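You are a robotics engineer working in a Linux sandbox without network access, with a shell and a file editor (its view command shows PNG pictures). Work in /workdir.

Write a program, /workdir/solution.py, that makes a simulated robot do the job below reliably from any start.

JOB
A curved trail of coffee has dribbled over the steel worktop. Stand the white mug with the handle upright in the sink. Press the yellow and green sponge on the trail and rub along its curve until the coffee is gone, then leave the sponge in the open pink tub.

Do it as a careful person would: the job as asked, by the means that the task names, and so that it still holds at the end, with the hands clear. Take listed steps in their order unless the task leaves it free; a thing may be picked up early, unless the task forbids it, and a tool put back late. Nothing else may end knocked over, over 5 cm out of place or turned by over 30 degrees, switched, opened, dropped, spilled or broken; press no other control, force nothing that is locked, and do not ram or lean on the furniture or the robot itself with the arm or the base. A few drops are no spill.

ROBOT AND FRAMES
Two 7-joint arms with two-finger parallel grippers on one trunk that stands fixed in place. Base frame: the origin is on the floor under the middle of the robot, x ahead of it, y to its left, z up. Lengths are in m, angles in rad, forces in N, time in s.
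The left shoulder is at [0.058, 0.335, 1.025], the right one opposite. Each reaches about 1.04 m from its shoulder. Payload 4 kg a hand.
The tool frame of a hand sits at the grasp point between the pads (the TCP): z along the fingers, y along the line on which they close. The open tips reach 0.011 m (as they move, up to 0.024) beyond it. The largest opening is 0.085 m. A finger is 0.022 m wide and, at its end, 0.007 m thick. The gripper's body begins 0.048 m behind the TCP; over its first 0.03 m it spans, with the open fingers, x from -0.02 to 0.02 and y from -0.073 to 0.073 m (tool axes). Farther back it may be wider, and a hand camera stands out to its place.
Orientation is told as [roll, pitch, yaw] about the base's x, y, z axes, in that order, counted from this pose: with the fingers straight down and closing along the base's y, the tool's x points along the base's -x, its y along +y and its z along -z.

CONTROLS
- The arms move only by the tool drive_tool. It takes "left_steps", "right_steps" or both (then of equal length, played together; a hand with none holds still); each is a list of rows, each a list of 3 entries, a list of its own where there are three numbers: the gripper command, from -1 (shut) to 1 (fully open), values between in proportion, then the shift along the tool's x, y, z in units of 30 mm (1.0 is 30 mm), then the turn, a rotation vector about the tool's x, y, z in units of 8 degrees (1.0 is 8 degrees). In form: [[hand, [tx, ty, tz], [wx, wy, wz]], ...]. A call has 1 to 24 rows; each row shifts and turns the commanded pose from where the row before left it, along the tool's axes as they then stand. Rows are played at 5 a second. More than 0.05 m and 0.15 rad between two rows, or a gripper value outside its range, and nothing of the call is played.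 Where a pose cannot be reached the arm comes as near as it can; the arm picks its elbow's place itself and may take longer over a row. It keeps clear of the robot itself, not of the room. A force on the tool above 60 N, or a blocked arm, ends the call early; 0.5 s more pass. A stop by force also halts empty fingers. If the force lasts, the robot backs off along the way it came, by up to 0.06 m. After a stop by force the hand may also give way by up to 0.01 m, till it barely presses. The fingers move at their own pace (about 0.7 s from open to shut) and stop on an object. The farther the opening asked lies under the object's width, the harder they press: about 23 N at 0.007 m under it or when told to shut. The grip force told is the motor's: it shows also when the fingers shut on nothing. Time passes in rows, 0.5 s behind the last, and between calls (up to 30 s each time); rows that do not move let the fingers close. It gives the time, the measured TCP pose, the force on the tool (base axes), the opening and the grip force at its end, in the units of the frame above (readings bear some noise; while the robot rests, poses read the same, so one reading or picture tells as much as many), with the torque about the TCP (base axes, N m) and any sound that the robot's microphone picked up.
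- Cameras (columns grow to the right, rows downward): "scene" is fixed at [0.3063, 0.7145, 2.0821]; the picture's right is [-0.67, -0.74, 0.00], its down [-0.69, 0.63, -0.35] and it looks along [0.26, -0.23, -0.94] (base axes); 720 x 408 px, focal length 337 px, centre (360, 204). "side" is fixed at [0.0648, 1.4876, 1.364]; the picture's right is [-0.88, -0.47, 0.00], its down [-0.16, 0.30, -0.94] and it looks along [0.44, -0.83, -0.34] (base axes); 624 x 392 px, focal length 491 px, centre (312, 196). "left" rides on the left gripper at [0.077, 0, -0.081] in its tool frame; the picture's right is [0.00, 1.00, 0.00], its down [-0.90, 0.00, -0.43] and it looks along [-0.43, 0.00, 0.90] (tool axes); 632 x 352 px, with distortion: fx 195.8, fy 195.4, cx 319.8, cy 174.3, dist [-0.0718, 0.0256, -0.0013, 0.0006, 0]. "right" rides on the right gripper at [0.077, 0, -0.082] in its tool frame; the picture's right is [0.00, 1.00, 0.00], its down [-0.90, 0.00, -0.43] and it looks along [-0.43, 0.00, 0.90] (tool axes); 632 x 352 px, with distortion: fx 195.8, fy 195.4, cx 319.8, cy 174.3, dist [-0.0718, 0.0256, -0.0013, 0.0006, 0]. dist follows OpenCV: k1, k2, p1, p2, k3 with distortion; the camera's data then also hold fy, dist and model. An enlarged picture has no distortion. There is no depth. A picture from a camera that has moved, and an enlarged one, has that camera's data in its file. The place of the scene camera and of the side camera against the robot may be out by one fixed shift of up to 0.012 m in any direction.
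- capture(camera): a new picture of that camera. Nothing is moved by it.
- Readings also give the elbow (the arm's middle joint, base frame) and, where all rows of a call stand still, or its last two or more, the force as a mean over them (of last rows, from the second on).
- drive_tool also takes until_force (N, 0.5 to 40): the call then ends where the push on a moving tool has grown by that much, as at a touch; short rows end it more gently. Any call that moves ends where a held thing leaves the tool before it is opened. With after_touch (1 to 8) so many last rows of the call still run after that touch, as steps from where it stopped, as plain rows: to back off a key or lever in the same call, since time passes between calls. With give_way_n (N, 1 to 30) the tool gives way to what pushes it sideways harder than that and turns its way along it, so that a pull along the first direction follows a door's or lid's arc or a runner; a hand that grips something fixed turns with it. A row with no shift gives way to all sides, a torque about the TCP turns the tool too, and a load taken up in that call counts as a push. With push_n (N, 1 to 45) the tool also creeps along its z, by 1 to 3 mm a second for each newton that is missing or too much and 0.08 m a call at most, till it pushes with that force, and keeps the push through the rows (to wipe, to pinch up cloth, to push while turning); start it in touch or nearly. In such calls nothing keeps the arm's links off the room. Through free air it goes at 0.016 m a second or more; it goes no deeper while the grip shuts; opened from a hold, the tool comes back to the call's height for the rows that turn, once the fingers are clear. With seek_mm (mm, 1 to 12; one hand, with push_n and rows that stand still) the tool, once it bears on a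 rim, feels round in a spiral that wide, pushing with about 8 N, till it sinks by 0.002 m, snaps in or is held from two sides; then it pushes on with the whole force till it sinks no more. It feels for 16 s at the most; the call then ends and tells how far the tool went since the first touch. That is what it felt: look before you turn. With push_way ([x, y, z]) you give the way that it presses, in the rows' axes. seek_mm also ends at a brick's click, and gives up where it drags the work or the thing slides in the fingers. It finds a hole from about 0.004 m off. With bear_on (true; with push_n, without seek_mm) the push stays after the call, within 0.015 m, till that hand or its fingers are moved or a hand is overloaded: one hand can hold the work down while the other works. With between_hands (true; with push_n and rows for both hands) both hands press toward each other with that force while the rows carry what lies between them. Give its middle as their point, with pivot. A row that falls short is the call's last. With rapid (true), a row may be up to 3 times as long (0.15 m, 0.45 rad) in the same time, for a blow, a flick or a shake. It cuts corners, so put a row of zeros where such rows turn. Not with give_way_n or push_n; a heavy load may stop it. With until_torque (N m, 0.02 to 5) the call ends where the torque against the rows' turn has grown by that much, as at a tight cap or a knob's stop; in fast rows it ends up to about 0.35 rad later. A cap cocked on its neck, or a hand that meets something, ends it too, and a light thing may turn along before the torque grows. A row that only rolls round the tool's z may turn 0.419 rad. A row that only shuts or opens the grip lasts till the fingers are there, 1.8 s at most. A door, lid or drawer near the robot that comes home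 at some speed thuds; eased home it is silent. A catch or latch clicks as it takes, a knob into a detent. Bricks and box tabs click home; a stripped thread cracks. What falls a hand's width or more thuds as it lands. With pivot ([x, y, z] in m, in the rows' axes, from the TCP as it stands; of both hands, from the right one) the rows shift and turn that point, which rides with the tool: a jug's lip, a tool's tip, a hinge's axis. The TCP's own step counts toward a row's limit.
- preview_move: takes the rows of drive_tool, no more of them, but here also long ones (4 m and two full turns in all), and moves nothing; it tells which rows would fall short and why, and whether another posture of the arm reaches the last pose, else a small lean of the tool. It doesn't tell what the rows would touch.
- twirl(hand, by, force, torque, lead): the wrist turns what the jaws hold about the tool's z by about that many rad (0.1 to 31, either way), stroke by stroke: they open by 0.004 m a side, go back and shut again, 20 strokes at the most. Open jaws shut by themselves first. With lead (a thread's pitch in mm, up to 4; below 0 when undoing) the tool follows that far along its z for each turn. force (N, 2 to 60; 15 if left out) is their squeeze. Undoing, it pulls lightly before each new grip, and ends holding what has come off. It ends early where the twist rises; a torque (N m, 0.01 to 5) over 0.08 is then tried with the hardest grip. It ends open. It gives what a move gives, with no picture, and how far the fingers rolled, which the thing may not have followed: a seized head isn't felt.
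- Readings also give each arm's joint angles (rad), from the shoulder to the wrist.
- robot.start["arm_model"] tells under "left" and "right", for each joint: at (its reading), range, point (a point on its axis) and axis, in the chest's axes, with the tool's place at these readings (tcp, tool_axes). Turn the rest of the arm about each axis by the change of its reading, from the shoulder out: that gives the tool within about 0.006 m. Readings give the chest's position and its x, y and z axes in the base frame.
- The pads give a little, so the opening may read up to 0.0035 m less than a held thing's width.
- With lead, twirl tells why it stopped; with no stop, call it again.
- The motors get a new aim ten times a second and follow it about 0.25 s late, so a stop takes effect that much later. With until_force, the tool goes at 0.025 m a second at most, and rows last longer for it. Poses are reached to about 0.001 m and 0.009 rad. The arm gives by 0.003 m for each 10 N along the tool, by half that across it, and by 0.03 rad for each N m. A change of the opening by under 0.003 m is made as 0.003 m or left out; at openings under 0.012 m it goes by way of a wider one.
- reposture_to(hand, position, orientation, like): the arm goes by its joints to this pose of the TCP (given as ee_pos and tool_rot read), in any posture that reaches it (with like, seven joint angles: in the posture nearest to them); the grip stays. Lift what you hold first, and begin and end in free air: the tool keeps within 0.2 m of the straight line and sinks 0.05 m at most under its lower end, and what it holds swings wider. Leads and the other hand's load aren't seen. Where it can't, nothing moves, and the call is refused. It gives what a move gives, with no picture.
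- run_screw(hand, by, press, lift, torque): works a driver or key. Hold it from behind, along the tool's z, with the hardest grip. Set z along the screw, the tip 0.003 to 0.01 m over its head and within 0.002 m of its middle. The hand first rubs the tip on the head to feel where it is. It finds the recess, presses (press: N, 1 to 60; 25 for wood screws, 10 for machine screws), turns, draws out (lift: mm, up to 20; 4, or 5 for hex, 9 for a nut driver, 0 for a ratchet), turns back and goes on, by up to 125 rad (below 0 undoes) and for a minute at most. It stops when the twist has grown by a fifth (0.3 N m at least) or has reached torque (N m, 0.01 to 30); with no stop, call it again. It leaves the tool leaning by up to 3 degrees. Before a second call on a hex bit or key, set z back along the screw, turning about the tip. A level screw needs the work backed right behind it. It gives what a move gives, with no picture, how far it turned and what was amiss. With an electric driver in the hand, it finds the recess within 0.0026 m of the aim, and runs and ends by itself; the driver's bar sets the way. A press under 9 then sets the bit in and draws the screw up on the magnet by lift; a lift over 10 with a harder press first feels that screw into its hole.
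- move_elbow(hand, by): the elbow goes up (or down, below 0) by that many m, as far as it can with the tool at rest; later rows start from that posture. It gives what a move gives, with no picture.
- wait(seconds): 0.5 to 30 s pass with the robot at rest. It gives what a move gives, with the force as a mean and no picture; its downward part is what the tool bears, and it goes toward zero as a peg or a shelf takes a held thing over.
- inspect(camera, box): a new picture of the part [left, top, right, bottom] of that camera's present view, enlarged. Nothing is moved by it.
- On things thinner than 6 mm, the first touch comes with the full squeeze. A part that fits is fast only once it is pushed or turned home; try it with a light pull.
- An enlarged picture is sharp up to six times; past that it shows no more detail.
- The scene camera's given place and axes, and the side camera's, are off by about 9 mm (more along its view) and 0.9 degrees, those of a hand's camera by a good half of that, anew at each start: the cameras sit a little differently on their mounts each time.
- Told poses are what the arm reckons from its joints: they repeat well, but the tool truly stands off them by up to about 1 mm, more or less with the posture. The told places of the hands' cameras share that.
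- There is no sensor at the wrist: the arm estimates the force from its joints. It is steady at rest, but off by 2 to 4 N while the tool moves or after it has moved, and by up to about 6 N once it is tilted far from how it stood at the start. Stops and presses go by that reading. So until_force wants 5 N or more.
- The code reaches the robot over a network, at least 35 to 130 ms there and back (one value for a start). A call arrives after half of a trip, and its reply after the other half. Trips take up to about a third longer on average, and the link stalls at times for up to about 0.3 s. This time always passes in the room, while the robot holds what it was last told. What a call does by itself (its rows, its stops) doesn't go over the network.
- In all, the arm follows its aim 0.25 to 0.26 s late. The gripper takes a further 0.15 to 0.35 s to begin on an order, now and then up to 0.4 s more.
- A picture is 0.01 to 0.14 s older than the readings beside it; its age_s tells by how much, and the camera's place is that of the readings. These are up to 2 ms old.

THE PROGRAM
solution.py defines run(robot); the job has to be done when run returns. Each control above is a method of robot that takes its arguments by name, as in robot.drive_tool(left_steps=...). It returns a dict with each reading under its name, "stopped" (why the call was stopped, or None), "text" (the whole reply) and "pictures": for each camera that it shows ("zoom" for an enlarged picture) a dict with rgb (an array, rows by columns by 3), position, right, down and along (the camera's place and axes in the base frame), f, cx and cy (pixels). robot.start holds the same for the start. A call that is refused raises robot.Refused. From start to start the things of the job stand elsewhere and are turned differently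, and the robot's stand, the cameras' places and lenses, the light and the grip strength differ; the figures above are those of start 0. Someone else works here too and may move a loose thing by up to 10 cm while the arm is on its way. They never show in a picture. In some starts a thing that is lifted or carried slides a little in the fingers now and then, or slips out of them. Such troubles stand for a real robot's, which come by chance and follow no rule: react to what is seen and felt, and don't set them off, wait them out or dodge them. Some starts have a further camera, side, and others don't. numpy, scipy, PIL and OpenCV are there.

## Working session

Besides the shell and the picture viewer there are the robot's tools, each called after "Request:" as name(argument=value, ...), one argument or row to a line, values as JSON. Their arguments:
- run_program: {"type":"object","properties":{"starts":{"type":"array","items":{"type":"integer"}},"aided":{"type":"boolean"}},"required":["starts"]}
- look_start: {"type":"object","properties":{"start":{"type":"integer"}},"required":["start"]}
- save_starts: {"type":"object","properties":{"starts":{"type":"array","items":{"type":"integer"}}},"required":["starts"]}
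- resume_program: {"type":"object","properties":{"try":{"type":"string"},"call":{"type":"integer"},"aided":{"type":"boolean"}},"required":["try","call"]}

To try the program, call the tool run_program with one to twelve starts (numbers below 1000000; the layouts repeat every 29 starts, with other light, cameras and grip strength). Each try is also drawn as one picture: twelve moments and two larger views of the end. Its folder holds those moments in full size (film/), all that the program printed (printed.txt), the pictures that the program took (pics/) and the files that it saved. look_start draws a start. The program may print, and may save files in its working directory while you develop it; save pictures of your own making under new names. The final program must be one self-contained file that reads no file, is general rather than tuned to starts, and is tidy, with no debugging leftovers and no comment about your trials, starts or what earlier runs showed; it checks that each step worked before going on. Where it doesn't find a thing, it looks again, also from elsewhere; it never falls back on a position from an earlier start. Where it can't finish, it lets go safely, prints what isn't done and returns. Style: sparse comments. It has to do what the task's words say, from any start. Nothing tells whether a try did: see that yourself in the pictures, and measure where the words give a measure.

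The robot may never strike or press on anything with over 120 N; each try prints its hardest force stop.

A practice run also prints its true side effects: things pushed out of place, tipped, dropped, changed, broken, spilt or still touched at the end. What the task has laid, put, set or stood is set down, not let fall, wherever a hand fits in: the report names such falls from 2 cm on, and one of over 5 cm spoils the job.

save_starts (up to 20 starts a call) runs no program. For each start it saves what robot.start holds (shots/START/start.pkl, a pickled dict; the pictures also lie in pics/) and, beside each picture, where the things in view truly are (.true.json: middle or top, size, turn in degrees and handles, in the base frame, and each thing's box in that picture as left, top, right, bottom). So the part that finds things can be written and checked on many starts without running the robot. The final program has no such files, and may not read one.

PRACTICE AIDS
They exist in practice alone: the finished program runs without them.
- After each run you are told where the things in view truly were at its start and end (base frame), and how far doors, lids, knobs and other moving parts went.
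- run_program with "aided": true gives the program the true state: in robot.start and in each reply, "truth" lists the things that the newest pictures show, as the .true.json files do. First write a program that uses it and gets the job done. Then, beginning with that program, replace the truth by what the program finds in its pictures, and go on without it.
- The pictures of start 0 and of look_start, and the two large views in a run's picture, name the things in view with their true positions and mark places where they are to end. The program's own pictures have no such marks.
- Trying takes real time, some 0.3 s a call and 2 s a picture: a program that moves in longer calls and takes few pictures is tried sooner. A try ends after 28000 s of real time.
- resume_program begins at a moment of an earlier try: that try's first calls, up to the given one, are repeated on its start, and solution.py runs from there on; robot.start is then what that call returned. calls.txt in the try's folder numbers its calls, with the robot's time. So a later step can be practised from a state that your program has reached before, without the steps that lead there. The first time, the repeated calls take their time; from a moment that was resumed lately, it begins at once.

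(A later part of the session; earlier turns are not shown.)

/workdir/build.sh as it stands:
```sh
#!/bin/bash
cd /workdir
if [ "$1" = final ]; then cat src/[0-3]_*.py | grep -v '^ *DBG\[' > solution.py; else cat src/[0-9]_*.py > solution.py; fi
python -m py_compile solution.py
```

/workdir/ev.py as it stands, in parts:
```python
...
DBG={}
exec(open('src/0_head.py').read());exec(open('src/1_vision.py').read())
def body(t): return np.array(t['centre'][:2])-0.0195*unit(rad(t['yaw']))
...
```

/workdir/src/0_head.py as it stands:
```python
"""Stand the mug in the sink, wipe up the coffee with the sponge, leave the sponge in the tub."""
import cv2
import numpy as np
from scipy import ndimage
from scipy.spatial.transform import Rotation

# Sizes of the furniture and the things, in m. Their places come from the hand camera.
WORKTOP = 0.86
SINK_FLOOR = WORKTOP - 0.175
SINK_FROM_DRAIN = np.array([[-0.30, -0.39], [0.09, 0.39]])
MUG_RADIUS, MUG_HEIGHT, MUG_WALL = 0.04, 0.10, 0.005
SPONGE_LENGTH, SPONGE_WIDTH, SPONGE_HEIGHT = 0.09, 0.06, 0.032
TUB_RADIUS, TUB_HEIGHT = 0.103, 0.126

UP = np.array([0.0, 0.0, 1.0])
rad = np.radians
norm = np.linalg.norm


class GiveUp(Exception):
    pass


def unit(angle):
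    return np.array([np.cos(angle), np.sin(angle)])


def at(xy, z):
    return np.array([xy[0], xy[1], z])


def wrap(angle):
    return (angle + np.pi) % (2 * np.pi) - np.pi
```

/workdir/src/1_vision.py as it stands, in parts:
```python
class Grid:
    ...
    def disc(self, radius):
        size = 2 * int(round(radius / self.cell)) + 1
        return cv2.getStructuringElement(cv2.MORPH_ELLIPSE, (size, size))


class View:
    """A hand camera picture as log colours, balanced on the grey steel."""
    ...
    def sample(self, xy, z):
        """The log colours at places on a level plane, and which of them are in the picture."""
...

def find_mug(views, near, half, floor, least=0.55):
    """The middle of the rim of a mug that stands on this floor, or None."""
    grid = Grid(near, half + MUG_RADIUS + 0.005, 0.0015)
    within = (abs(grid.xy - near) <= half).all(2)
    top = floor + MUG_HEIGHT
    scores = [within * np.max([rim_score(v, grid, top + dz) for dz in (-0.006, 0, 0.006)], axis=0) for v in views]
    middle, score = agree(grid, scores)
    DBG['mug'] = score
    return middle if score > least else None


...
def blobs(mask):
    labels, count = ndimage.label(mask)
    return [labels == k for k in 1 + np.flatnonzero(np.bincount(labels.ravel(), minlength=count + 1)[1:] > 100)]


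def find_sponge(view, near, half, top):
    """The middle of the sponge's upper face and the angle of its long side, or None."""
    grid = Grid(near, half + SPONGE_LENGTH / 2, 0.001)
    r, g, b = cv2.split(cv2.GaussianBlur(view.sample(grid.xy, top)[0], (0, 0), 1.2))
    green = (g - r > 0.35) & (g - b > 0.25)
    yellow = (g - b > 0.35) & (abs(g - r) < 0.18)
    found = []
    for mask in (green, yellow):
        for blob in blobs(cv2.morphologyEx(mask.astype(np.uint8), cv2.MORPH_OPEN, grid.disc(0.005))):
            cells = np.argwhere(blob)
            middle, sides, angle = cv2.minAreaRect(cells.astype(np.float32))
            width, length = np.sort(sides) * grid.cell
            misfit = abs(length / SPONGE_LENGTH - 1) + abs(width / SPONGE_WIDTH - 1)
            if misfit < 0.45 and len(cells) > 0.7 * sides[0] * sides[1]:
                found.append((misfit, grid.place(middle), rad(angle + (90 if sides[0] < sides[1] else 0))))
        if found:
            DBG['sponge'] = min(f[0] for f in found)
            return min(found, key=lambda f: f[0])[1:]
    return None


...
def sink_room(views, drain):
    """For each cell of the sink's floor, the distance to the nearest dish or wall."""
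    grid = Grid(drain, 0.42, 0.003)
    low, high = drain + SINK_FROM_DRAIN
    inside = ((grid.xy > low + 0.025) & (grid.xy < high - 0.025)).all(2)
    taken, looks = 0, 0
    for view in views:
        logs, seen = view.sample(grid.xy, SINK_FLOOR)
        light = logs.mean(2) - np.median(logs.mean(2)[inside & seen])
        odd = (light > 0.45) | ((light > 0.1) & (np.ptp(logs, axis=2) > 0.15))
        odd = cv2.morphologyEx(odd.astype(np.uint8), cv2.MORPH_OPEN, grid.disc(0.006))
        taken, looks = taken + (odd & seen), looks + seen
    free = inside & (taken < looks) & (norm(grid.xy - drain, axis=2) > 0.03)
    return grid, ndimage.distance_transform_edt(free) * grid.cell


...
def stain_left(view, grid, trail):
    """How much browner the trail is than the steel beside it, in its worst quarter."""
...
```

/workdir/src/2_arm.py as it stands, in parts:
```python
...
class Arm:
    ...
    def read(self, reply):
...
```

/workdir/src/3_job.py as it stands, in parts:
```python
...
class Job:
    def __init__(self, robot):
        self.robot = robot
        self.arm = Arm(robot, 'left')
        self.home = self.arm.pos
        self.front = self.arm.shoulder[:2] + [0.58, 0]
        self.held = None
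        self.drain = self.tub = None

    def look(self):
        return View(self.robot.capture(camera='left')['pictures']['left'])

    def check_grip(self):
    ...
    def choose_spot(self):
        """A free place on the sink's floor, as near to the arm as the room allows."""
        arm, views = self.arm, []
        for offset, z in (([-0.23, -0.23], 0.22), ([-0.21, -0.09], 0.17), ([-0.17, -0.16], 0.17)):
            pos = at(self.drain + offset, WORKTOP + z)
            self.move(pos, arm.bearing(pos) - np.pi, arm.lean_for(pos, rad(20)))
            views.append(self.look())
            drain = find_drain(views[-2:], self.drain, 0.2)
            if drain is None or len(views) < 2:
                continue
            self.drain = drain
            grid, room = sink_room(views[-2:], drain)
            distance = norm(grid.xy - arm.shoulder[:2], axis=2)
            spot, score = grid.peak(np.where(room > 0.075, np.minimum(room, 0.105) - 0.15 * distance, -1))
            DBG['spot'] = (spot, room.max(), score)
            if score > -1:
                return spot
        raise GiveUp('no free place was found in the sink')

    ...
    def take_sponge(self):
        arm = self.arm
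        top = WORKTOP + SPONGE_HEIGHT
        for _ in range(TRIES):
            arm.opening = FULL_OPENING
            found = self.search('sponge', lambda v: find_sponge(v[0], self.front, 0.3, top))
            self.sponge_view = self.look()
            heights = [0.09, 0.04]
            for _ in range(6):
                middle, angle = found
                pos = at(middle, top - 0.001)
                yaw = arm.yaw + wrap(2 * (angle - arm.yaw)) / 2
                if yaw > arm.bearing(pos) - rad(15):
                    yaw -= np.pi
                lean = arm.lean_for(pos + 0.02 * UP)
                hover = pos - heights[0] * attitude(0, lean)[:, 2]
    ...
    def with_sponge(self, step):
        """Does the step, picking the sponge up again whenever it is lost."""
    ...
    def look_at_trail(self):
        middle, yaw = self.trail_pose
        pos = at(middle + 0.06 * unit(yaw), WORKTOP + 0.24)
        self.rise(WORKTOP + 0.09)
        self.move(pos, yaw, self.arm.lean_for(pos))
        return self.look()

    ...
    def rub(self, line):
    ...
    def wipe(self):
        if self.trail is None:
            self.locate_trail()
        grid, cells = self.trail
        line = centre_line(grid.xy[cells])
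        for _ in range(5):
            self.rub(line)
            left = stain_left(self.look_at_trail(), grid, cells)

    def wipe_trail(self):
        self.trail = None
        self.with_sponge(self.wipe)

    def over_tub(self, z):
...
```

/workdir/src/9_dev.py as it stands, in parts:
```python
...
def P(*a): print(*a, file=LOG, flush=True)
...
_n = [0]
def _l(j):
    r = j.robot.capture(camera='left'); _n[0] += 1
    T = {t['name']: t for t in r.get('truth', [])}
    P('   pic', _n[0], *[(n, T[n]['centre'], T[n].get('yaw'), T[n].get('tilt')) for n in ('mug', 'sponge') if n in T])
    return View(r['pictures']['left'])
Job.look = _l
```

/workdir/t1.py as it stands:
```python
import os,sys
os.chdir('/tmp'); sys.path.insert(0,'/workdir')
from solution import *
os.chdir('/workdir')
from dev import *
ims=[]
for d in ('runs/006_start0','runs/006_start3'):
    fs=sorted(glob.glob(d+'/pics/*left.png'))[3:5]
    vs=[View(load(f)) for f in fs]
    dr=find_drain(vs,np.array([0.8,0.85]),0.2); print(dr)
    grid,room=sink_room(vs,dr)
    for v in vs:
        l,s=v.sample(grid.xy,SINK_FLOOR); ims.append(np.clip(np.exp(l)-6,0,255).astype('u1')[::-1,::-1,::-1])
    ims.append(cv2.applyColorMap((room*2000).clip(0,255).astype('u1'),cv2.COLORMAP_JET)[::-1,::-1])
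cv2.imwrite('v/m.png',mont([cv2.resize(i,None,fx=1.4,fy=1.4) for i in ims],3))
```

View /workdir/v/m.png

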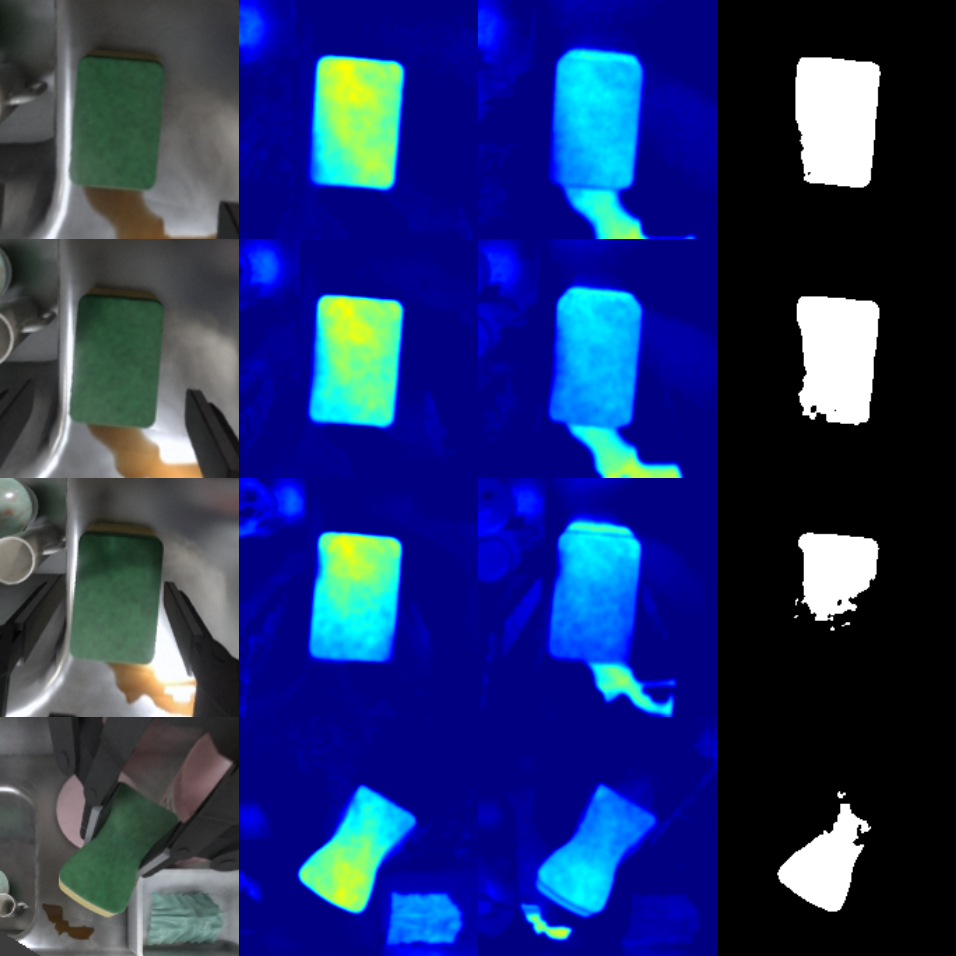

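```bash
cd /workdir && cat ev.py | head -60; python - <<'E'
import re
p='src/1_vision.py'; s=open(p).read()
s=s.replace('''    green = (g - r > 0.35) & (g - b > 0.25)
    yellow = (g - b > 0.35) & (abs(g - r) < 0.18)
    found = []
    for mask in (green, yellow):
        for blob in blobs(cv2.morphologyEx(mask.astype(np.uint8), cv2.MORPH_OPEN, grid.disc(0.005))):
''','''    green = np.minimum((g - r) / 0.35, (g - b) / 0.24)
    yellow = (g - b) / 0.35 * (abs(g - r) < 0.18)
    found = []
    for colour, least in ((green, 0.62), (yellow, 0.95)):
        for blob in blobs(cv2.morphologyEx((colour > least).astype(np.uint8), cv2.MORPH_OPEN, grid.disc(0.005))):
''')
s=s.replace('''            if misfit < 0.45 and len(cells) > 0.7 * sides[0] * sides[1]:''','''            if misfit < 0.45 and len(cells) > 0.7 * sides[0] * sides[1] and np.mean(colour[blob] > 1) > 0.25:''')
s=s.replace('''    taken, looks = 0, 0
    for view in views:
        logs, seen = view.sample(grid.xy, SINK_FLOOR)
        light = logs.mean(2) - np.median(logs.mean(2)[inside & seen])
        odd = (light > 0.45) | ((light > 0.1) & (np.ptp(logs, axis=2) > 0.15))
        odd = cv2.morphologyEx(odd.astype(np.uint8), cv2.MORPH_OPEN, grid.disc(0.006))
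        taken, looks = taken + (odd & seen), looks + seen
    free = inside & (taken < looks) & (norm(grid.xy - drain, axis=2) > 0.03)
''','''    free = np.zeros(grid.shape, bool)
    for view in views:
        logs, seen = view.sample(grid.xy, SINK_FLOOR)
        light = logs.mean(2) - np.median(logs.mean(2)[inside & seen])
        odd = inside & ((light > 0.45) | ((light > -0.2) & (np.ptp(logs, axis=2) > 0.15)))
        taken = np.zeros(grid.shape, np.uint8)
        for blob in blobs(cv2.morphologyEx(odd.astype(np.uint8), cv2.MORPH_OPEN, grid.disc(0.006))):
            cv2.fillConvexPoly(taken, cv2.convexHull(cv2.findNonZero(blob.astype(np.uint8))), 1)
        free |= inside & seen & (taken == 0)
    free &= norm(grid.xy - drain, axis=2) > 0.04
''')
open(p,'w').write(s)
E
./build.sh; python t1.py; python ev.py sponge | tail -40
```

```text
from dev import *
import time,sys
DBG={}
exec(open('src/0_head.py').read());exec(open('src/1_vision.py').read())
def body(t): return np.array(t['centre'][:2])-0.0195*unit(rad(t['yaw']))
def e(a,b): return 'None' if a is None else '%.0f,%.0f'%tuple((a-np.array(b)[:2])*1000)
if __name__=='__main__':
 for d in sorted(glob.glob('runs/005_*')):
    D=data(d);V={k:View(load(t['f'])) for k,t in D.items()};c=np.array([0.64,0.33]);o=[d[9:]]
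    w=sys.argv[1]
    if w=='mug':
      for ks,half in [(['s1','s2'],.25),(['s1'],.25),(['s2'],.25),(['mpre'],.12),(['mpre2'],.012),(['mshut'],.012),(['mdone'],.1),(['s3'],.25),(['t0'],.25),(['k2'],.4)]:
        T=D[ks[0]]['T']['mug'];fl=SINK_FLOOR if ks==['mdone'] else WORKTOP
        m=find_mug([V[k] for k in ks],c if half>.2 else body(D['mpre']['T']['mug'] if half<.02 else T),half,fl,.5)
        o.append('%s %.2f %s'%('+'.join(ks),DBG['mug'],e(m,body(T))))
        if m is not None and ks[-1] in('s2','mpre'): o.append('h%.0f/%.2f'%(np.degrees(wrap(find_handle([V[k] for k in ks],m,fl)-rad(T['yaw']))),DBG['handle']))
    if w=='sponge':
      for k in 's1 s2 s3 spre sup mpre b2 t0'.split():
        T=D[k]['T']['sponge'];s=find_sponge(V[k],c,.25 if k!='b2' else .35,T['top_z'] if k in('sup','b2') else .892)
        cc=np.array(T['corners']);l=max([cc[j]-cc[j-1] for j in range(2)],key=np.linalg.norm)
        o.append(k+(' None' if s is None else ' %.2f %s a%.0f'%(DBG['sponge'],e(s[0],T['centre']),np.degrees(wrap(2*(s[1]-np.arctan2(l[1],l[0])))/2))))
    if w=='tub':
      for ks in [['s1','s2'],['s1'],['s2'],['b0'],['b1'],['b2'],['k1']]:
        m=find_tub([V[k] for k in ks],[.7,.25],.3);o.append('%s %.2f %s'%('+'.join(ks),DBG['tub'],e(m,D[ks[0]]['T']['washing tub']['centre'])))
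    if w=='drain':
      for ks in [['k1','k2'],['k1'],['k2'],['s1'],['mdone'],['spre'],['b1']]:
        m=find_drain([V[k] for k in ks],[.7,.7],.45);o.append('%s %.3f %s'%('+'.join(ks),DBG['drain'],e(m,np.array(D['s1']['T']['sink']['top'])+[.085,0,0])))
    if w=='trail':
      of=np.array(D['s1']['T']['sink']['top'][:2])-[0.715,0.85]
      for k in 's1 s2 s3 t1 t2 t0'.split():
        t=find_trail(V[k],c,.3);o.append(k+(' None' if t is None else ' %.1f %s'%(DBG['trail']*1e4,e(t[0].xy[t[1]].mean(0),of+[.545,.345]))))
      for k in 't0 t1 t2'.split(): stain_left(V[k],*t);o.append(str(DBG['parts']))
    print(' | '.join(o))
[0.8   0.848]
[0.862 0.844]
start1 | s1 0.13 -3,-1 a0 | s2 0.10 -5,-3 a0 | s3 0.10 -5,-2 a0 | spre 0.10 -1,2 a0 | sup 0.04 -1,6 a1 | mpre 0.10 -1,0 a0 | b2 0.07 0,2 a-1 | t0 None
start11 | s1 0.13 1,-4 a-0 | s2 0.10 -1,-5 a-1 | s3 0.12 -0,-4 a-0 | spre 0.09 -1,0 a-0 | sup 0.06 7,-1 a3 | mpre 0.13 -3,1 a-0 | b2 0.07 -3,3 a1 | t0 None
start17 | s1 0.13 4,4 a1 | s2 0.09 2,-1 a0 | s3 0.12 4,3 a0 | spre 0.04 2,-4 a0 | sup 0.12 1,4 a1 | mpre None | b2 0.03 -9,-0 a1 | t0 None
start2 | s1 0.13 -0,-4 a-0 | s2 0.11 -0,-7 a-1 | s3 0.12 -0,-5 a-0 | spre 0.08 -5,3 a-0 | sup 0.05 1,2 a1 | mpre 0.13 -6,1 a-1 | b2 0.05 -3,6 a1 | t0 None
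start21 | s1 0.11 -2,0 a0 | s2 0.09 -3,-3 a0 | s3 0.09 -4,0 a0 | spre 0.05 -4,2 a0 | sup 0.14 -3,9 a2 | mpre 0.07 -4,-1 a0 | b2 0.07 1,5 a1 | t0 None
start22 | s1 0.17 -4,-0 a0 | s2 0.19 -2,1 a-1 | s3 0.18 -3,0 a0 | spre 0.12 0,2 a0 | sup 0.08 -1,6 a-1 | mpre 0.11 1,-2 a0 | b2 0.10 -1,-3 a-0 | t0 None
start3 | s1 0.13 -4,1 a0 | s2 0.13 -5,-0 a0 | s3 0.12 -4,2 a1 | spre 0.07 4,-5 a0 | sup 0.02 9,-3 a-2 | mpre 0.14 7,-2 a-0 | b2 0.09 3,-7 a0 | t0 None
start4 | s1 0.13 -5,2 a-1 | s2 0.20 -3,3 a-1 | s3 0.13 -4,2 a-1 | spre 0.13 -5,3 a-1 | sup 0.06 -8,3 a-1 | mpre 0.16 6,3 a-1 | b2 0.10 6,-2 a0 | t0 None
start5 | s1 0.16 -4,-6 a-1 | s2 0.16 -2,-3 a0 | s3 0.17 -4,-5 a-1 | spre 0.19 -4,-0 a0 | sup 0.15 -4,0 a0 | mpre 0.18 2,2 a0 | b2 0.14 1,1 a0 | t0 None
start6 | s1 0.12 -6,3 a0 | s2 0.11 -8,4 a0 | s3 0.13 -7,4 a0 | spre 0.15 3,5 a1 | sup 0.07 2,7 a0 | mpre 0.17 7,1 a1 | b2 0.12 5,-4 a0 | t0 None
start8 | s1 0.12 -4,-6 a0 | s2 0.11 -5,-9 a-0 | s3 0.12 -4,-6 a-0 | spre 0.05 -4,1 a-0 | sup 0.11 -4,7 a-1 | mpre 0.08 -4,-1 a-1 | b2 0.04 1,1 a-0 | t0 None
start9 | s1 0.20 -3,-6 a-0 | s2 0.21 -4,2 a-0 | s3 0.22 -3,-5 a-0 | spre 0.30 -1,-1 a-0 | sup 0.38 -0,-3 a0 | mpre 0.24 5,9 a0 | b2 0.20 8,2 a-0 | t0 None
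```

View /workdir/v/m.png

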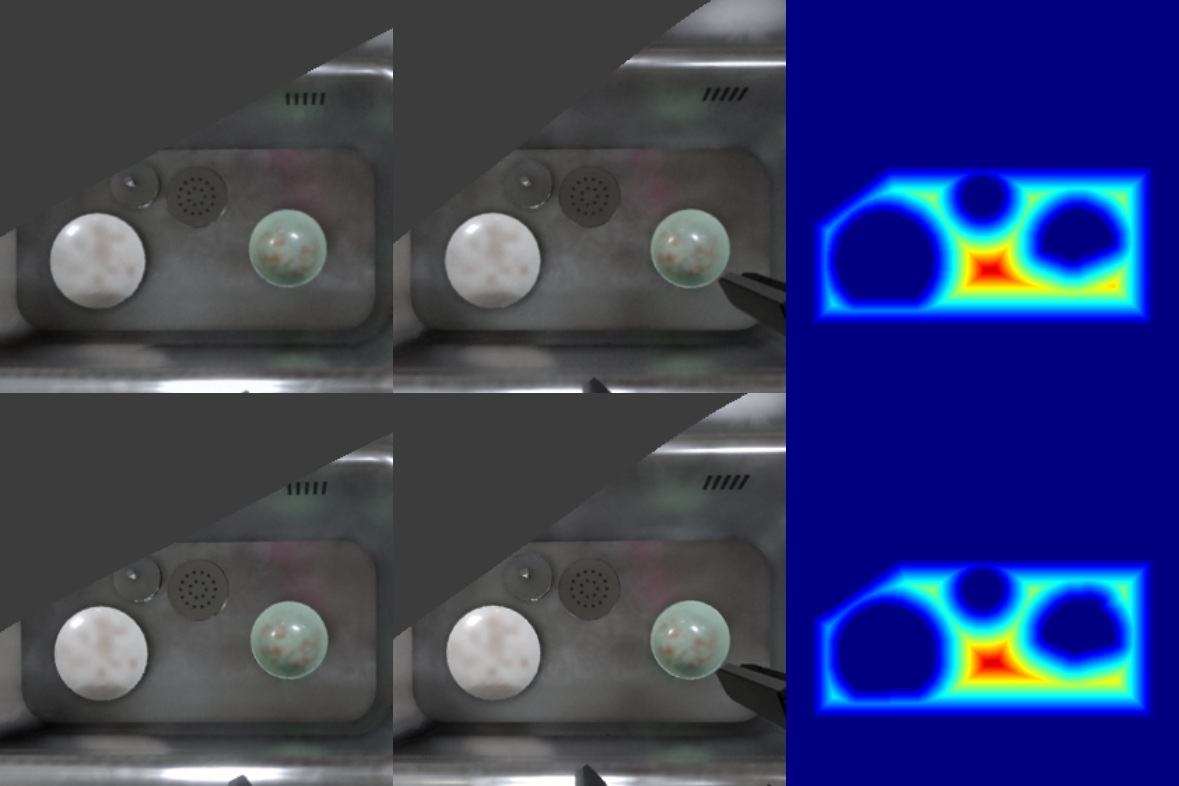

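```bash
cd /workdir && python - <<'E'
p='src/1_vision.py'; s=open(p).read()
s=s.replace('''            cells = np.argwhere(blob)
            middle, sides''','''            strength = np.percentile(colour[blob], 75)
            cells = np.argwhere(blob & (colour > 0.55 * strength))
            middle, sides''')
s=s.replace(''' and np.mean(colour[blob] > 1) > 0.25:''',''' and strength > 1:''')
s=s.replace("least=0.55","least=0.5")
open(p,'w').write(s)

p='src/3_job.py'; s=open(p).read()
s=s.replace("np.minimum(room, 0.105) - 0.15 * distance, -1))","np.minimum(room, 0.12) - 0.05 * distance, -1))")
s=s.replace('''        self.held = None
        self.drain = self.tub = None

    def look(self):
        return View(self.robot.capture(camera='left')['pictures']['left'])
''','''        self.held = self.taken_from = None
        self.view = self.overview = None
        self.drain = self.tub = self.trail = self.trail_pose = None

    def look(self):
        self.view = View(self.robot.capture(camera='left')['pictures']['left'])
        return self.view
''')
s=s.replace("        self.home = self.arm.pos\n","")
s=s.replace("            self.sponge_view = self.look()\n","            self.overview = self.view\n").replace("self.sponge_view","self.overview")
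s=s.replace('''        for _ in range(5):
            self.rub(line)
            left = stain_left(self.look_at_trail(), grid, cells)

    def wipe_trail(self):
        self.trail = None
        self.with_sponge(self.wipe)
''','''        before = np.inf
        for _ in range(8):
            self.rub(line)
            left = stain_left(self.look_at_trail(), grid, cells)
            if left < 0.035 and before - left < 0.008:
                return
            before = left
        raise GiveUp("the coffee doesn't come off")

    def wipe_trail(self):
        self.with_sponge(self.wipe)
''')
open(p,'w').write(s)
p='src/9_dev.py'; s=open(p).read()
s=s.replace("    return View(r['pictures']['left'])","    j.view = View(r['pictures']['left'])\n    return j.view")
s=s.replace("P('   pic', _n[0],","P('   pic', _n[0], r['pictures']['left'].get('file', ''),")
open(p,'w').write(s)
E
./build.sh; python ev.py sponge | tail -40; head -30 runs/006_start0/calls.txt | cut -c1-200
```

```text
start1 | s1 0.07 -3,-1 a0 | s2 0.06 -5,-3 a0 | s3 0.08 -4,-1 a0 | spre 0.07 -0,1 a0 | sup 0.04 -1,6 a0 | mpre 0.07 -0,0 a0 | b2 0.03 0,2 a-1 | t0 None
start11 | s1 0.08 1,-4 a-0 | s2 0.06 -2,-5 a-1 | s3 0.09 -0,-4 a-0 | spre 0.07 -1,0 a-0 | sup 0.19 11,3 a-1 | mpre 0.10 -3,0 a-0 | b2 0.04 -3,3 a0 | t0 None
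start17 | s1 0.08 4,4 a0 | s2 0.09 2,-1 a0 | s3 0.11 4,2 a0 | spre 0.03 2,-4 a0 | sup 0.12 1,4 a1 | mpre None | b2 0.01 -9,0 a1 | t0 None
start2 | s1 0.08 -0,-4 a-0 | s2 0.08 -0,-7 a-1 | s3 0.08 -1,-5 a-0 | spre 0.05 -5,3 a-0 | sup 0.11 2,1 a3 | mpre 0.10 -6,1 a-0 | b2 0.01 -3,6 a1 | t0 None
start21 | s1 0.06 -2,-0 a0 | s2 0.08 -3,-2 a0 | s3 0.09 -4,0 a1 | spre 0.02 -4,2 a0 | sup 0.18 -3,9 a0 | mpre 0.04 -5,-0 a0 | b2 0.04 1,5 a1 | t0 None
start22 | s1 0.13 -4,-1 a0 | s2 0.16 -2,1 a0 | s3 0.16 -4,0 a0 | spre 0.11 0,1 a0 | sup 0.07 -1,7 a-1 | mpre 0.10 1,-2 a0 | b2 0.07 -1,-2 a-0 | t0 None
start3 | s1 0.09 -4,1 a1 | s2 0.10 -5,-0 a-0 | s3 0.09 -4,2 a1 | spre 0.05 5,-5 a0 | sup 0.05 9,-2 a-2 | mpre 0.10 7,-2 a-0 | b2 0.07 3,-7 a0 | t0 None
start4 | s1 0.08 -5,2 a-1 | s2 0.13 -3,2 a-1 | s3 0.08 -4,2 a-1 | spre 0.11 -5,3 a-1 | sup 0.05 -8,3 a-1 | mpre 0.12 6,2 a-2 | b2 0.06 6,-1 a0 | t0 None
start5 | s1 0.13 -4,-6 a0 | s2 0.14 -2,-2 a-1 | s3 0.15 -5,-5 a-1 | spre 0.16 -4,-0 a0 | sup 0.14 -4,0 a1 | mpre 0.15 2,2 a0 | b2 0.11 1,1 a0 | t0 None
start6 | s1 0.12 -6,3 a0 | s2 0.11 -8,4 a0 | s3 0.12 -8,4 a0 | spre 0.11 3,5 a0 | sup 0.06 3,7 a1 | mpre 0.14 6,1 a0 | b2 0.09 5,-4 a0 | t0 None
start8 | s1 0.08 -4,-6 a0 | s2 0.07 -5,-9 a-0 | s3 0.09 -5,-6 a0 | spre 0.03 -4,1 a-0 | sup 0.12 -4,7 a-1 | mpre 0.06 -4,-1 a-1 | b2 0.01 1,1 a-0 | t0 None
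start9 | s1 0.17 -3,-6 a-0 | s2 0.17 -4,1 a-0 | s3 0.18 -3,-5 a-0 | spre 0.27 -1,-1 a0 | sup 0.37 -1,-3 a0 | mpre 0.21 5,9 a-0 | b2 0.18 8,2 a-0 | t0 None
1 1.8 s drive_tool
2 2.6 s reposture_to
3 5.6 s drive_tool
4 5.7 s capture
5 7.3 s drive_tool
6 7.4 s capture
7 13.8 s drive_tool
8 13.8 s capture
9 16.2 s drive_tool
10 16.3 s capture
11 19.6 s drive_tool
12 19.6 s capture
13 21.0 s drive_tool
14 21.1 s capture
15 23.4 s drive_tool
16 25.4 s drive_tool
17 26.4 s drive_tool
18 28.6 s drive_tool
19 29.9 s drive_tool
20 30.9 s drive_tool
21 33.8 s drive_tool
22 35.8 s drive_tool
23 37.5 s drive_tool
24 38.9 s drive_tool
25 39.0 s capture
26 40.3 s drive_tool
27 44.8 s drive_tool
28 44.9 s capture
29 45.1 s capture
30 49.7 s drive_tool
```

Request:
run_program(
  starts=[1,3,9,10,14,16,17,25],
)

```text
start 1: the program ran to its end; ended at 139 s after 79 calls; force stops 0; side effects: sponge is still touched; picture: runs/007_start1/film.png
truly, at the start (base frame, m): mug middle [0.628, 0.311, 0.91], turned -171.0 degrees; sink top [0.715, 0.9, 0.685], turned -90.0 degrees; sponge middle [0.73, 0.43, 0.876]; washing tub middle [0.78, 0.105, 0.923], turned -90.0 degrees; food waste bag middle [0.556, 0.088, 0.891], its own corners [[0.481, 0.183, 0.864], [0.486, -0.005, 0.864], [0.63, 0.01, 0.864], [0.631, 0.167, 0.864]], 63% lying open; draining tray middle [0.55, 0.097, 0.897], turned -90.0 degrees; chopping board middle [0.825, -0.041, 1.09], turned 180.0 degrees
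truly, at the end (base frame, m): mug middle [0.641, 0.879, 0.735], turned -135.0 degrees; sink top [0.715, 0.9, 0.685], turned -90.0 degrees; sponge middle [0.436, 0.336, 1.118]; washing tub middle [0.78, 0.105, 0.923], turned -90.0 degrees; draining tray middle [0.55, 0.097, 0.897], turned -90.0 degrees; food waste bag middle [0.556, 0.088, 0.891], its own corners [[0.481, 0.183, 0.864], [0.486, -0.005, 0.864], [0.63, 0.01, 0.864], [0.631, 0.167, 0.864]], 63% lying open; sieve middle [0.826, 0.425, 1.182], turned -90.0 degrees
truly, parts that move: tap spout turns from -35 (shut) to 25 (open) degrees: 0 at the start, 0 to 0 on the way, 0 at the end; left sink door turns from 0 (shut) to 95 (open) degrees: 0 at the start, 0 to 0 on the way, 0 at the end; right sink door turns from 0 (shut) to 95 (open) degrees: 0 at the start, 0 to 0 on the way, 0 at the end; dish soap pump slides from 0 (shut) to 13 (open) mm: -0 at the start, -0 to -0 on the way, -0 at the end; corner cupboard door turns from 0 (shut) to 95 (open) degrees: 0 at the start, 0 to 0 on the way, 0 at the end
Not done: the sponge into the tub (the arm is hindered).

start 3: the program ran to its end; ended at 166 s after 85 calls; force stops 0; side effects: none; picture: runs/007_start3/film.png
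truly, at the start (base frame, m): mug middle [0.7, 0.263, 0.91], turned 60.0 degrees; sink top [0.765, 0.85, 0.685], turned -90.0 degrees; sponge middle [0.727, 0.397, 0.876]; washing tub middle [0.83, 0.055, 0.923], turned -90.0 degrees; food waste bag middle [0.606, 0.038, 0.891], its own corners [[0.531, 0.133, 0.864], [0.536, -0.055, 0.864], [0.68, -0.04, 0.864], [0.681, 0.117, 0.864]], 63% lying open; draining tray middle [0.6, 0.047, 0.897], turned -90.0 degrees
truly, at the end (base frame, m): mug middle [0.711, 0.845, 0.735], turned 83.0 degrees; sink top [0.765, 0.85, 0.685], turned -90.0 degrees; sponge middle [0.832, 0.049, 0.88]; washing tub middle [0.83, 0.055, 0.923], turned -90.0 degrees; food waste bag middle [0.606, 0.038, 0.891], its own corners [[0.531, 0.133, 0.864], [0.536, -0.055, 0.864], [0.68, -0.04, 0.864], [0.681, 0.117, 0.864]], 63% lying open; draining tray middle [0.6, 0.047, 0.897], turned -90.0 degrees; sieve middle [0.877, 0.375, 1.182], turned -90.0 degrees
truly, parts that move: tap spout turns from -35 (shut) to 25 (open) degrees: 0 at the start, 0 to 0 on the way, 0 at the end; left sink door turns from 0 (shut) to 95 (open) degrees: 0 at the start, 0 to 0 on the way, 0 at the end; right sink door turns from 0 (shut) to 95 (open) degrees: 0 at the start, 0 to 0 on the way, 0 at the end; corner cupboard door turns from 0 (shut) to 95 (open) degrees: 0 at the start, 0 to 0 on the way, 0 at the end

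start 9: the program ran to its end; ended at 98 s after 77 calls; force stops 0; side effects: none; picture: runs/007_start9/film.png
truly, at the start (base frame, m): mug middle [0.639, 0.266, 0.91], turned -178.0 degrees; sink top [0.715, 0.85, 0.685], turned -90.0 degrees; sponge middle [0.658, 0.39, 0.876]; washing tub middle [0.78, 0.055, 0.923], turned -90.0 degrees; food waste bag middle [0.556, 0.038, 0.891], its own corners [[0.481, 0.133, 0.864], [0.486, -0.055, 0.864], [0.63, -0.04, 0.864], [0.631, 0.117, 0.864]], 63% lying open; draining tray middle [0.55, 0.047, 0.897], turned -90.0 degrees; chopping board middle [0.825, -0.091, 1.09], turned 180.0 degrees
truly, at the end (base frame, m): mug middle [0.645, 0.792, 0.735], turned -143.0 degrees; sink top [0.715, 0.85, 0.685], turned -90.0 degrees; sponge middle [0.658, 0.39, 0.876]; washing tub middle [0.78, 0.055, 0.923], turned -90.0 degrees; food waste bag middle [0.556, 0.038, 0.891], its own corners [[0.481, 0.133, 0.864], [0.486, -0.055, 0.864], [0.63, -0.04, 0.864], [0.631, 0.117, 0.864]], 63% lying open; draining tray middle [0.55, 0.047, 0.897], turned -90.0 degrees; sieve middle [0.827, 0.375, 1.182], turned -90.0 degrees
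truly, parts that move: tap spout turns from -35 (shut) to 25 (open) degrees: 0 at the start, 0 to 0 on the way, 0 at the end; left sink door turns from 0 (shut) to 95 (open) degrees: 0 at the start, 0 to 0 on the way, 0 at the end; right sink door turns from 0 (shut) to 95 (open) degrees: 0 at the start, 0 to 0 on the way, 0 at the end; dish soap pump slides from 0 (shut) to 13 (open) mm: -0 at the start, -0 to -0 on the way, -0 at the end
Not done: wiping up the coffee, the sponge into the tub (the sponge couldn't be picked up).

start 10: the program ran to its end; ended at 150 s after 76 calls; force stops 0; side effects: sponge is still touched; picture: runs/007_start10/film.png
truly, at the start (base frame, m): mug middle [0.65, 0.313, 0.91], turned 60.0 degrees; sink top [0.715, 0.9, 0.685], turned -90.0 degrees; sponge middle [0.674, 0.444, 0.876]; washing tub middle [0.78, 0.105, 0.923], turned -90.0 degrees; food waste bag middle [0.556, 0.088, 0.891], its own corners [[0.481, 0.183, 0.864], [0.486, -0.005, 0.864], [0.63, 0.01, 0.864], [0.631, 0.167, 0.864]], 63% lying open; draining tray middle [0.55, 0.097, 0.897], turned -90.0 degrees; chopping board middle [0.825, -0.041, 1.09], turned 180.0 degrees
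truly, at the end (base frame, m): mug middle [0.663, 0.904, 0.735], turned 74.0 degrees; sink top [0.715, 0.9, 0.685], turned -90.0 degrees; sponge middle [0.443, 0.33, 1.123]; washing tub middle [0.78, 0.105, 0.923], turned -90.0 degrees; draining tray middle [0.55, 0.097, 0.897], turned -90.0 degrees; food waste bag middle [0.556, 0.088, 0.891], its own corners [[0.481, 0.183, 0.864], [0.486, -0.005, 0.864], [0.63, 0.01, 0.864], [0.631, 0.167, 0.864]], 63% lying open; sieve middle [0.827, 0.425, 1.182], turned -90.0 degrees
truly, parts that move: tap spout turns from -35 (shut) to 25 (open) degrees: 0 at the start, 0 to 0 on the way, 0 at the end; left sink door turns from 0 (shut) to 95 (open) degrees: 0 at the start, 0 to 0 on the way, 0 at the end; right sink door turns from 0 (shut) to 95 (open) degrees: 0 at the start, 0 to 0 on the way, 0 at the end; corner cupboard door turns from 0 (shut) to 95 (open) degrees: 0 at the start, 0 to 0 on the way, 0 at the end
Not done: the sponge into the tub (row 1 steps farther than a row can; nothing moved).

start 14: the program ran to its end; ended at 148 s after 82 calls; force stops 0; side effects: none; picture: runs/007_start14/film.png
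truly, at the start (base frame, m): mug middle [0.655, 0.261, 0.91], turned 12.0 degrees; sink top [0.715, 0.85, 0.685], turned -90.0 degrees; sponge middle [0.73, 0.38, 0.876]; washing tub middle [0.78, 0.055, 0.923], turned -90.0 degrees; fridge freezer door middle [0.508, -0.568, 1.265], turned to 0.0 degrees (shut 0.0, open 112.0)
truly, at the end (base frame, m): mug middle [0.667, 0.84, 0.735], turned 42.0 degrees; sink top [0.715, 0.85, 0.685], turned -90.0 degrees; sponge middle [0.78, 0.05, 0.88]; washing tub middle [0.78, 0.055, 0.923], turned -90.0 degrees; fridge freezer door middle [0.508, -0.568, 1.265], turned to 0.0 degrees (shut 0.0, open 112.0); sieve middle [0.827, 0.375, 1.182], turned -90.0 degrees; draining tray middle [0.55, 0.047, 0.897], turned -90.0 degrees; food waste bag middle [0.556, 0.038, 0.891], its own corners [[0.481, 0.133, 0.864], [0.486, -0.055, 0.864], [0.63, -0.04, 0.864], [0.631, 0.117, 0.864]], 63% lying open
truly, parts that move: fridge freezer door turns from 0 (shut) to 112 (open) degrees: 0 at the start, 0 to 0 on the way, 0 at the end; tap spout turns from -35 (shut) to 25 (open) degrees: 0 at the start, 0 to 0 on the way, 0 at the end; left sink door turns from 0 (shut) to 95 (open) degrees: 0 at the start, 0 to 0 on the way, 0 at the end; right sink door turns from 0 (shut) to 95 (open) degrees: 0 at the start, 0 to 0 on the way, 0 at the end; dish soap pump slides from 0 (shut) to 13 (open) mm: -0 at the start, -0 to -0 on the way, -0 at the end; corner cupboard door turns from 0 (shut) to 95 (open) degrees: 0 at the start, 0 to 0 on the way, 0 at the end

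start 16: the program ran to its end; ended at 160 s after 82 calls; force stops 0; side effects: none; picture: runs/007_start16/film.png
truly, at the start (base frame, m): mug middle [0.65, 0.263, 0.91], turned 60.0 degrees; sink top [0.715, 0.85, 0.685], turned -90.0 degrees; sponge middle [0.65, 0.395, 0.876]; washing tub middle [0.78, 0.055, 0.923], turned -90.0 degrees; food waste bag middle [0.556, 0.038, 0.891], its own corners [[0.481, 0.133, 0.864], [0.486, -0.055, 0.864], [0.63, -0.04, 0.864], [0.631, 0.117, 0.864]], 63% lying open; draining tray middle [0.55, 0.047, 0.897], turned -90.0 degrees; chopping board middle [0.825, -0.091, 1.09], turned 180.0 degrees
truly, at the end (base frame, m): mug middle [0.656, 0.823, 0.735], turned 65.0 degrees; sink top [0.715, 0.85, 0.685], turned -90.0 degrees; sponge middle [0.789, 0.052, 0.88]; washing tub middle [0.78, 0.055, 0.923], turned -90.0 degrees; food waste bag middle [0.556, 0.038, 0.891], its own corners [[0.481, 0.133, 0.864], [0.486, -0.055, 0.864], [0.63, -0.04, 0.864], [0.631, 0.117, 0.864]], 63% lying open; draining tray middle [0.55, 0.047, 0.897], turned -90.0 degrees; sieve middle [0.827, 0.375, 1.182], turned -90.0 degrees
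truly, parts that move: tap spout turns from -35 (shut) to 25 (open) degrees: 0 at the start, 0 to 0 on the way, 0 at the end; left sink door turns from 0 (shut) to 95 (open) degrees: 0 at the start, 0 to 0 on the way, 0 at the end; right sink door turns from 0 (shut) to 95 (open) degrees: 0 at the start, 0 to 0 on the way, 0 at the end; corner cupboard door turns from 0 (shut) to 95 (open) degrees: 0 at the start, 0 to 0 on the way, 0 at the end
Not done: the sponge into the tub (the arm is hindered).

start 17: the program ran to its end; ended at 190 s after 103 calls; force stops 0; side effects: sponge is still touched; picture: runs/007_start17/film.png
truly, at the start (base frame, m): mug middle [0.572, 0.266, 0.91], turned -2.0 degrees; sink top [0.765, 0.85, 0.685], turned -90.0 degrees; sponge middle [0.78, 0.38, 0.876]; washing tub middle [0.83, 0.055, 0.923], turned -90.0 degrees; food waste bag middle [0.606, 0.038, 0.891], its own corners [[0.531, 0.133, 0.864], [0.536, -0.055, 0.864], [0.68, -0.04, 0.864], [0.681, 0.117, 0.864]], 63% lying open; draining tray middle [0.6, 0.047, 0.897], turned -90.0 degrees
truly, at the end (base frame, m): mug middle [0.718, 0.815, 0.735], turned 20.0 degrees; sink top [0.765, 0.85, 0.685], turned -90.0 degrees; sponge middle [0.442, 0.328, 1.117]; washing tub middle [0.842, 0.049, 0.923], turned -91.0 degrees; draining tray middle [0.6, 0.047, 0.897], turned -90.0 degrees; food waste bag middle [0.606, 0.038, 0.891], its own corners [[0.531, 0.133, 0.864], [0.536, -0.055, 0.864], [0.68, -0.04, 0.864], [0.681, 0.117, 0.864]], 63% lying open; sieve middle [0.877, 0.375, 1.182], turned -90.0 degrees
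truly, parts that move: tap spout turns from -35 (shut) to 25 (open) degrees: 0 at the start, 0 to 0 on the way, 0 at the end; left sink door turns from 0 (shut) to 95 (open) degrees: 0 at the start, 0 to 0 on the way, 0 at the end; right sink door turns from 0 (shut) to 95 (open) degrees: 0 at the start, 0 to 0 on the way, 0 at the end; dish soap pump slides from 0 (shut) to 13 (open) mm: -0 at the start, -0 to -0 on the way, -0 at the end; corner cupboard door turns from 0 (shut) to 95 (open) degrees: 0 at the start, 0 to 0 on the way, 0 at the end
Not done: the sponge into the tub (the sponge couldn't be laid in the tub).

start 25: the program ran to its end; ended at 138 s after 68 calls; force stops 0; side effects: sponge is still touched; picture: runs/007_start25/film.png
truly, at the start (base frame, m): mug middle [0.65, 0.263, 0.91], turned 60.0 degrees; sink top [0.715, 0.85, 0.685], turned -90.0 degrees; sponge middle [0.73, 0.38, 0.876]; washing tub middle [0.78, 0.055, 0.923], turned -90.0 degrees; food waste bag middle [0.556, 0.038, 0.891], its own corners [[0.481, 0.133, 0.864], [0.486, -0.055, 0.864], [0.63, -0.04, 0.864], [0.631, 0.117, 0.864]], 63% lying open; draining tray middle [0.55, 0.047, 0.897], turned -90.0 degrees; chopping board middle [0.825, -0.091, 1.09], turned 180.0 degrees
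truly, at the end (base frame, m): mug middle [0.656, 0.856, 0.735], turned 73.0 degrees; sink top [0.715, 0.85, 0.685], turned -90.0 degrees; sponge middle [0.444, 0.331, 1.117]; washing tub middle [0.78, 0.055, 0.923], turned -90.0 degrees; food waste bag middle [0.556, 0.038, 0.891], its own corners [[0.481, 0.133, 0.864], [0.486, -0.055, 0.864], [0.63, -0.04, 0.864], [0.631, 0.117, 0.864]], 63% lying open; draining tray middle [0.55, 0.047, 0.897], turned -90.0 degrees; sieve middle [0.827, 0.375, 1.182], turned -90.0 degrees
truly, parts that move: tap spout turns from -35 (shut) to 25 (open) degrees: 0 at the start, 0 to 0 on the way, 0 at the end; left sink door turns from 0 (shut) to 95 (open) degrees: 0 at the start, 0 to 0 on the way, 0 at the end; right sink door turns from 0 (shut) to 95 (open) degrees: 0 at the start, 0 to 0 on the way, 0 at the end; dish soap pump slides from 0 (shut) to 13 (open) mm: -0 at the start, -0 to -0 on the way, -0 at the end; corner cupboard door turns from 0 (shut) to 95 (open) degrees: 0 at the start, 0 to 0 on the way, 0 at the end
Not done: the sponge into the tub (row 1 steps farther than a row can; nothing moved).
```

```bash
cd /workdir; for s in 1 10 16 25; do echo == $s; grep -n -A100 -m1 lay_sponge runs/007_start$s/log.txt | cut -c1-260; done
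```

```text
== 1
95:lay_sponge/move 130.1 [0.728 0.137 1.078] -184 [10. -3.] w 0.0415 5.9 e0.00 Fz 0.4  
96-lay_sponge/move 131.2 [0.731 0.131 1.077] -187 [10. -3.] w 0.0415 6.0 e0.00 Fz -1.2  
97-move/raise_elbow 132.1 [0.731 0.131 1.076] -188 [10. -3.] w 0.0415 6.7 e0.00 Fz -1.4  
98-lay_sponge/move 133.2 [0.732 0.127 1.075] -191 [10. -3.] w 0.0415 6.4 e0.00 Fz -0.4  
99-move/raise_elbow 134.0 [0.732 0.127 1.075] -191 [10. -4.] w 0.0415 6.4 e0.00 Fz -0.1  
100-lay_sponge/move 135.0 [0.734 0.124 1.075] -192 [11. -3.] w 0.0415 6.2 e0.00 Fz 0.4  
101-move/raise_elbow 135.8 [0.734 0.124 1.075] -192 [11. -3.] w 0.0415 6.4 e0.00 Fz 0.3  
102-withdraw/move 139.2 [0.439 0.336 1.14 ] -192 [0. 0.] w 0.0415 5.9 e0.00 Fz -0.6  
== 10
99:lay_sponge/move 146.6 [0.726 0.151 1.078] -175 [ 9. -2.] w 0.0425 7.8 e0.00 Fz -1.4  
100-withdraw/move 149.8 [0.446 0.331 1.14 ] -175 [ 0. -0.] w 0.0425 7.7 e0.00 Fz -2.0  
== 16
91:lay_sponge/move 134.0 [0.723 0.1   1.079] -179 [12. -5.] w 0.0413 5.8 e0.00 Fz 3.4  
92-lay_sponge/move 135.4 [0.739 0.068 1.074] -201 [14. -5.] w 0.0413 5.9 e0.00 Fz 3.2  
93-   pic 17 
94-       tub 0.738
95-lay_sponge/move 137.7 [0.746 0.069 1.041] -201 [12. -5.] w 0.0413 6.2 e0.00 Fz 3.9  
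96-   pic 18 
97-       tub 0.707
98-lay_sponge/move 138.9 [0.746 0.069 1.041] -201 [12. -5.] w 0.0413 5.6 e0.00 Fz 3.9  
99-lay_sponge/feel 146.0 [0.779 0.056 0.899] -201 [13. -5.] w 0.0413 7.6 e0.01 Fz 7.4 stopped in row 9 (left hand): TOUCH 
100-release/set_opening 147.8 [0.779 0.057 0.896] -201 [12. -5.] w 0.0703 0.0 e0.01 Fz 4.6  
101-lay_sponge/move 150.1 [0.745 0.07  1.045] -201 [12. -5.] w 0.0703 0.0 e0.00 Fz 3.8  
102-move/raise_elbow 150.9 [0.745 0.07  1.045] -201 [12. -5.] w 0.0703 0.1 e0.00 Fz 3.8  
103-lay_sponge/move 152.4 [0.742 0.07  1.054] -201 [13. -5.] w 0.0703 0.0 e0.00 Fz 3.1  
104-move/raise_elbow 153.3 [0.742 0.07  1.054] -201 [13. -5.] w 0.0703 0.0 e0.00 Fz 3.0  
105-lay_sponge/move 154.6 [0.74  0.072 1.059] -201 [13. -5.] w 0.0703 0.0 e0.00 Fz 2.3  
106-move/raise_elbow 155.4 [0.74  0.072 1.06 ] -201 [13. -5.] w 0.0703 0.1 e0.00 Fz 2.3  
107-rise/move 156.2 [0.732 0.075 1.059] -201 [13. -5.] w 0.0703 0.2 e0.01 Fz 1.5  
108-withdraw/move 160.0 [0.445 0.33  1.139] -201 [0. 0.] w 0.0703 0.0 e0.01 Fz 2.9  
== 25
90:lay_sponge/move 134.3 [0.715 0.106 1.08 ] -178 [ 9. -4.] w 0.0416 6.7 e0.00 Fz 0.8  
91-withdraw/move 137.7 [0.445 0.331 1.14 ] -178 [ 0. -0.] w 0.0416 6.3 e0.00 Fz 0.1  
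```

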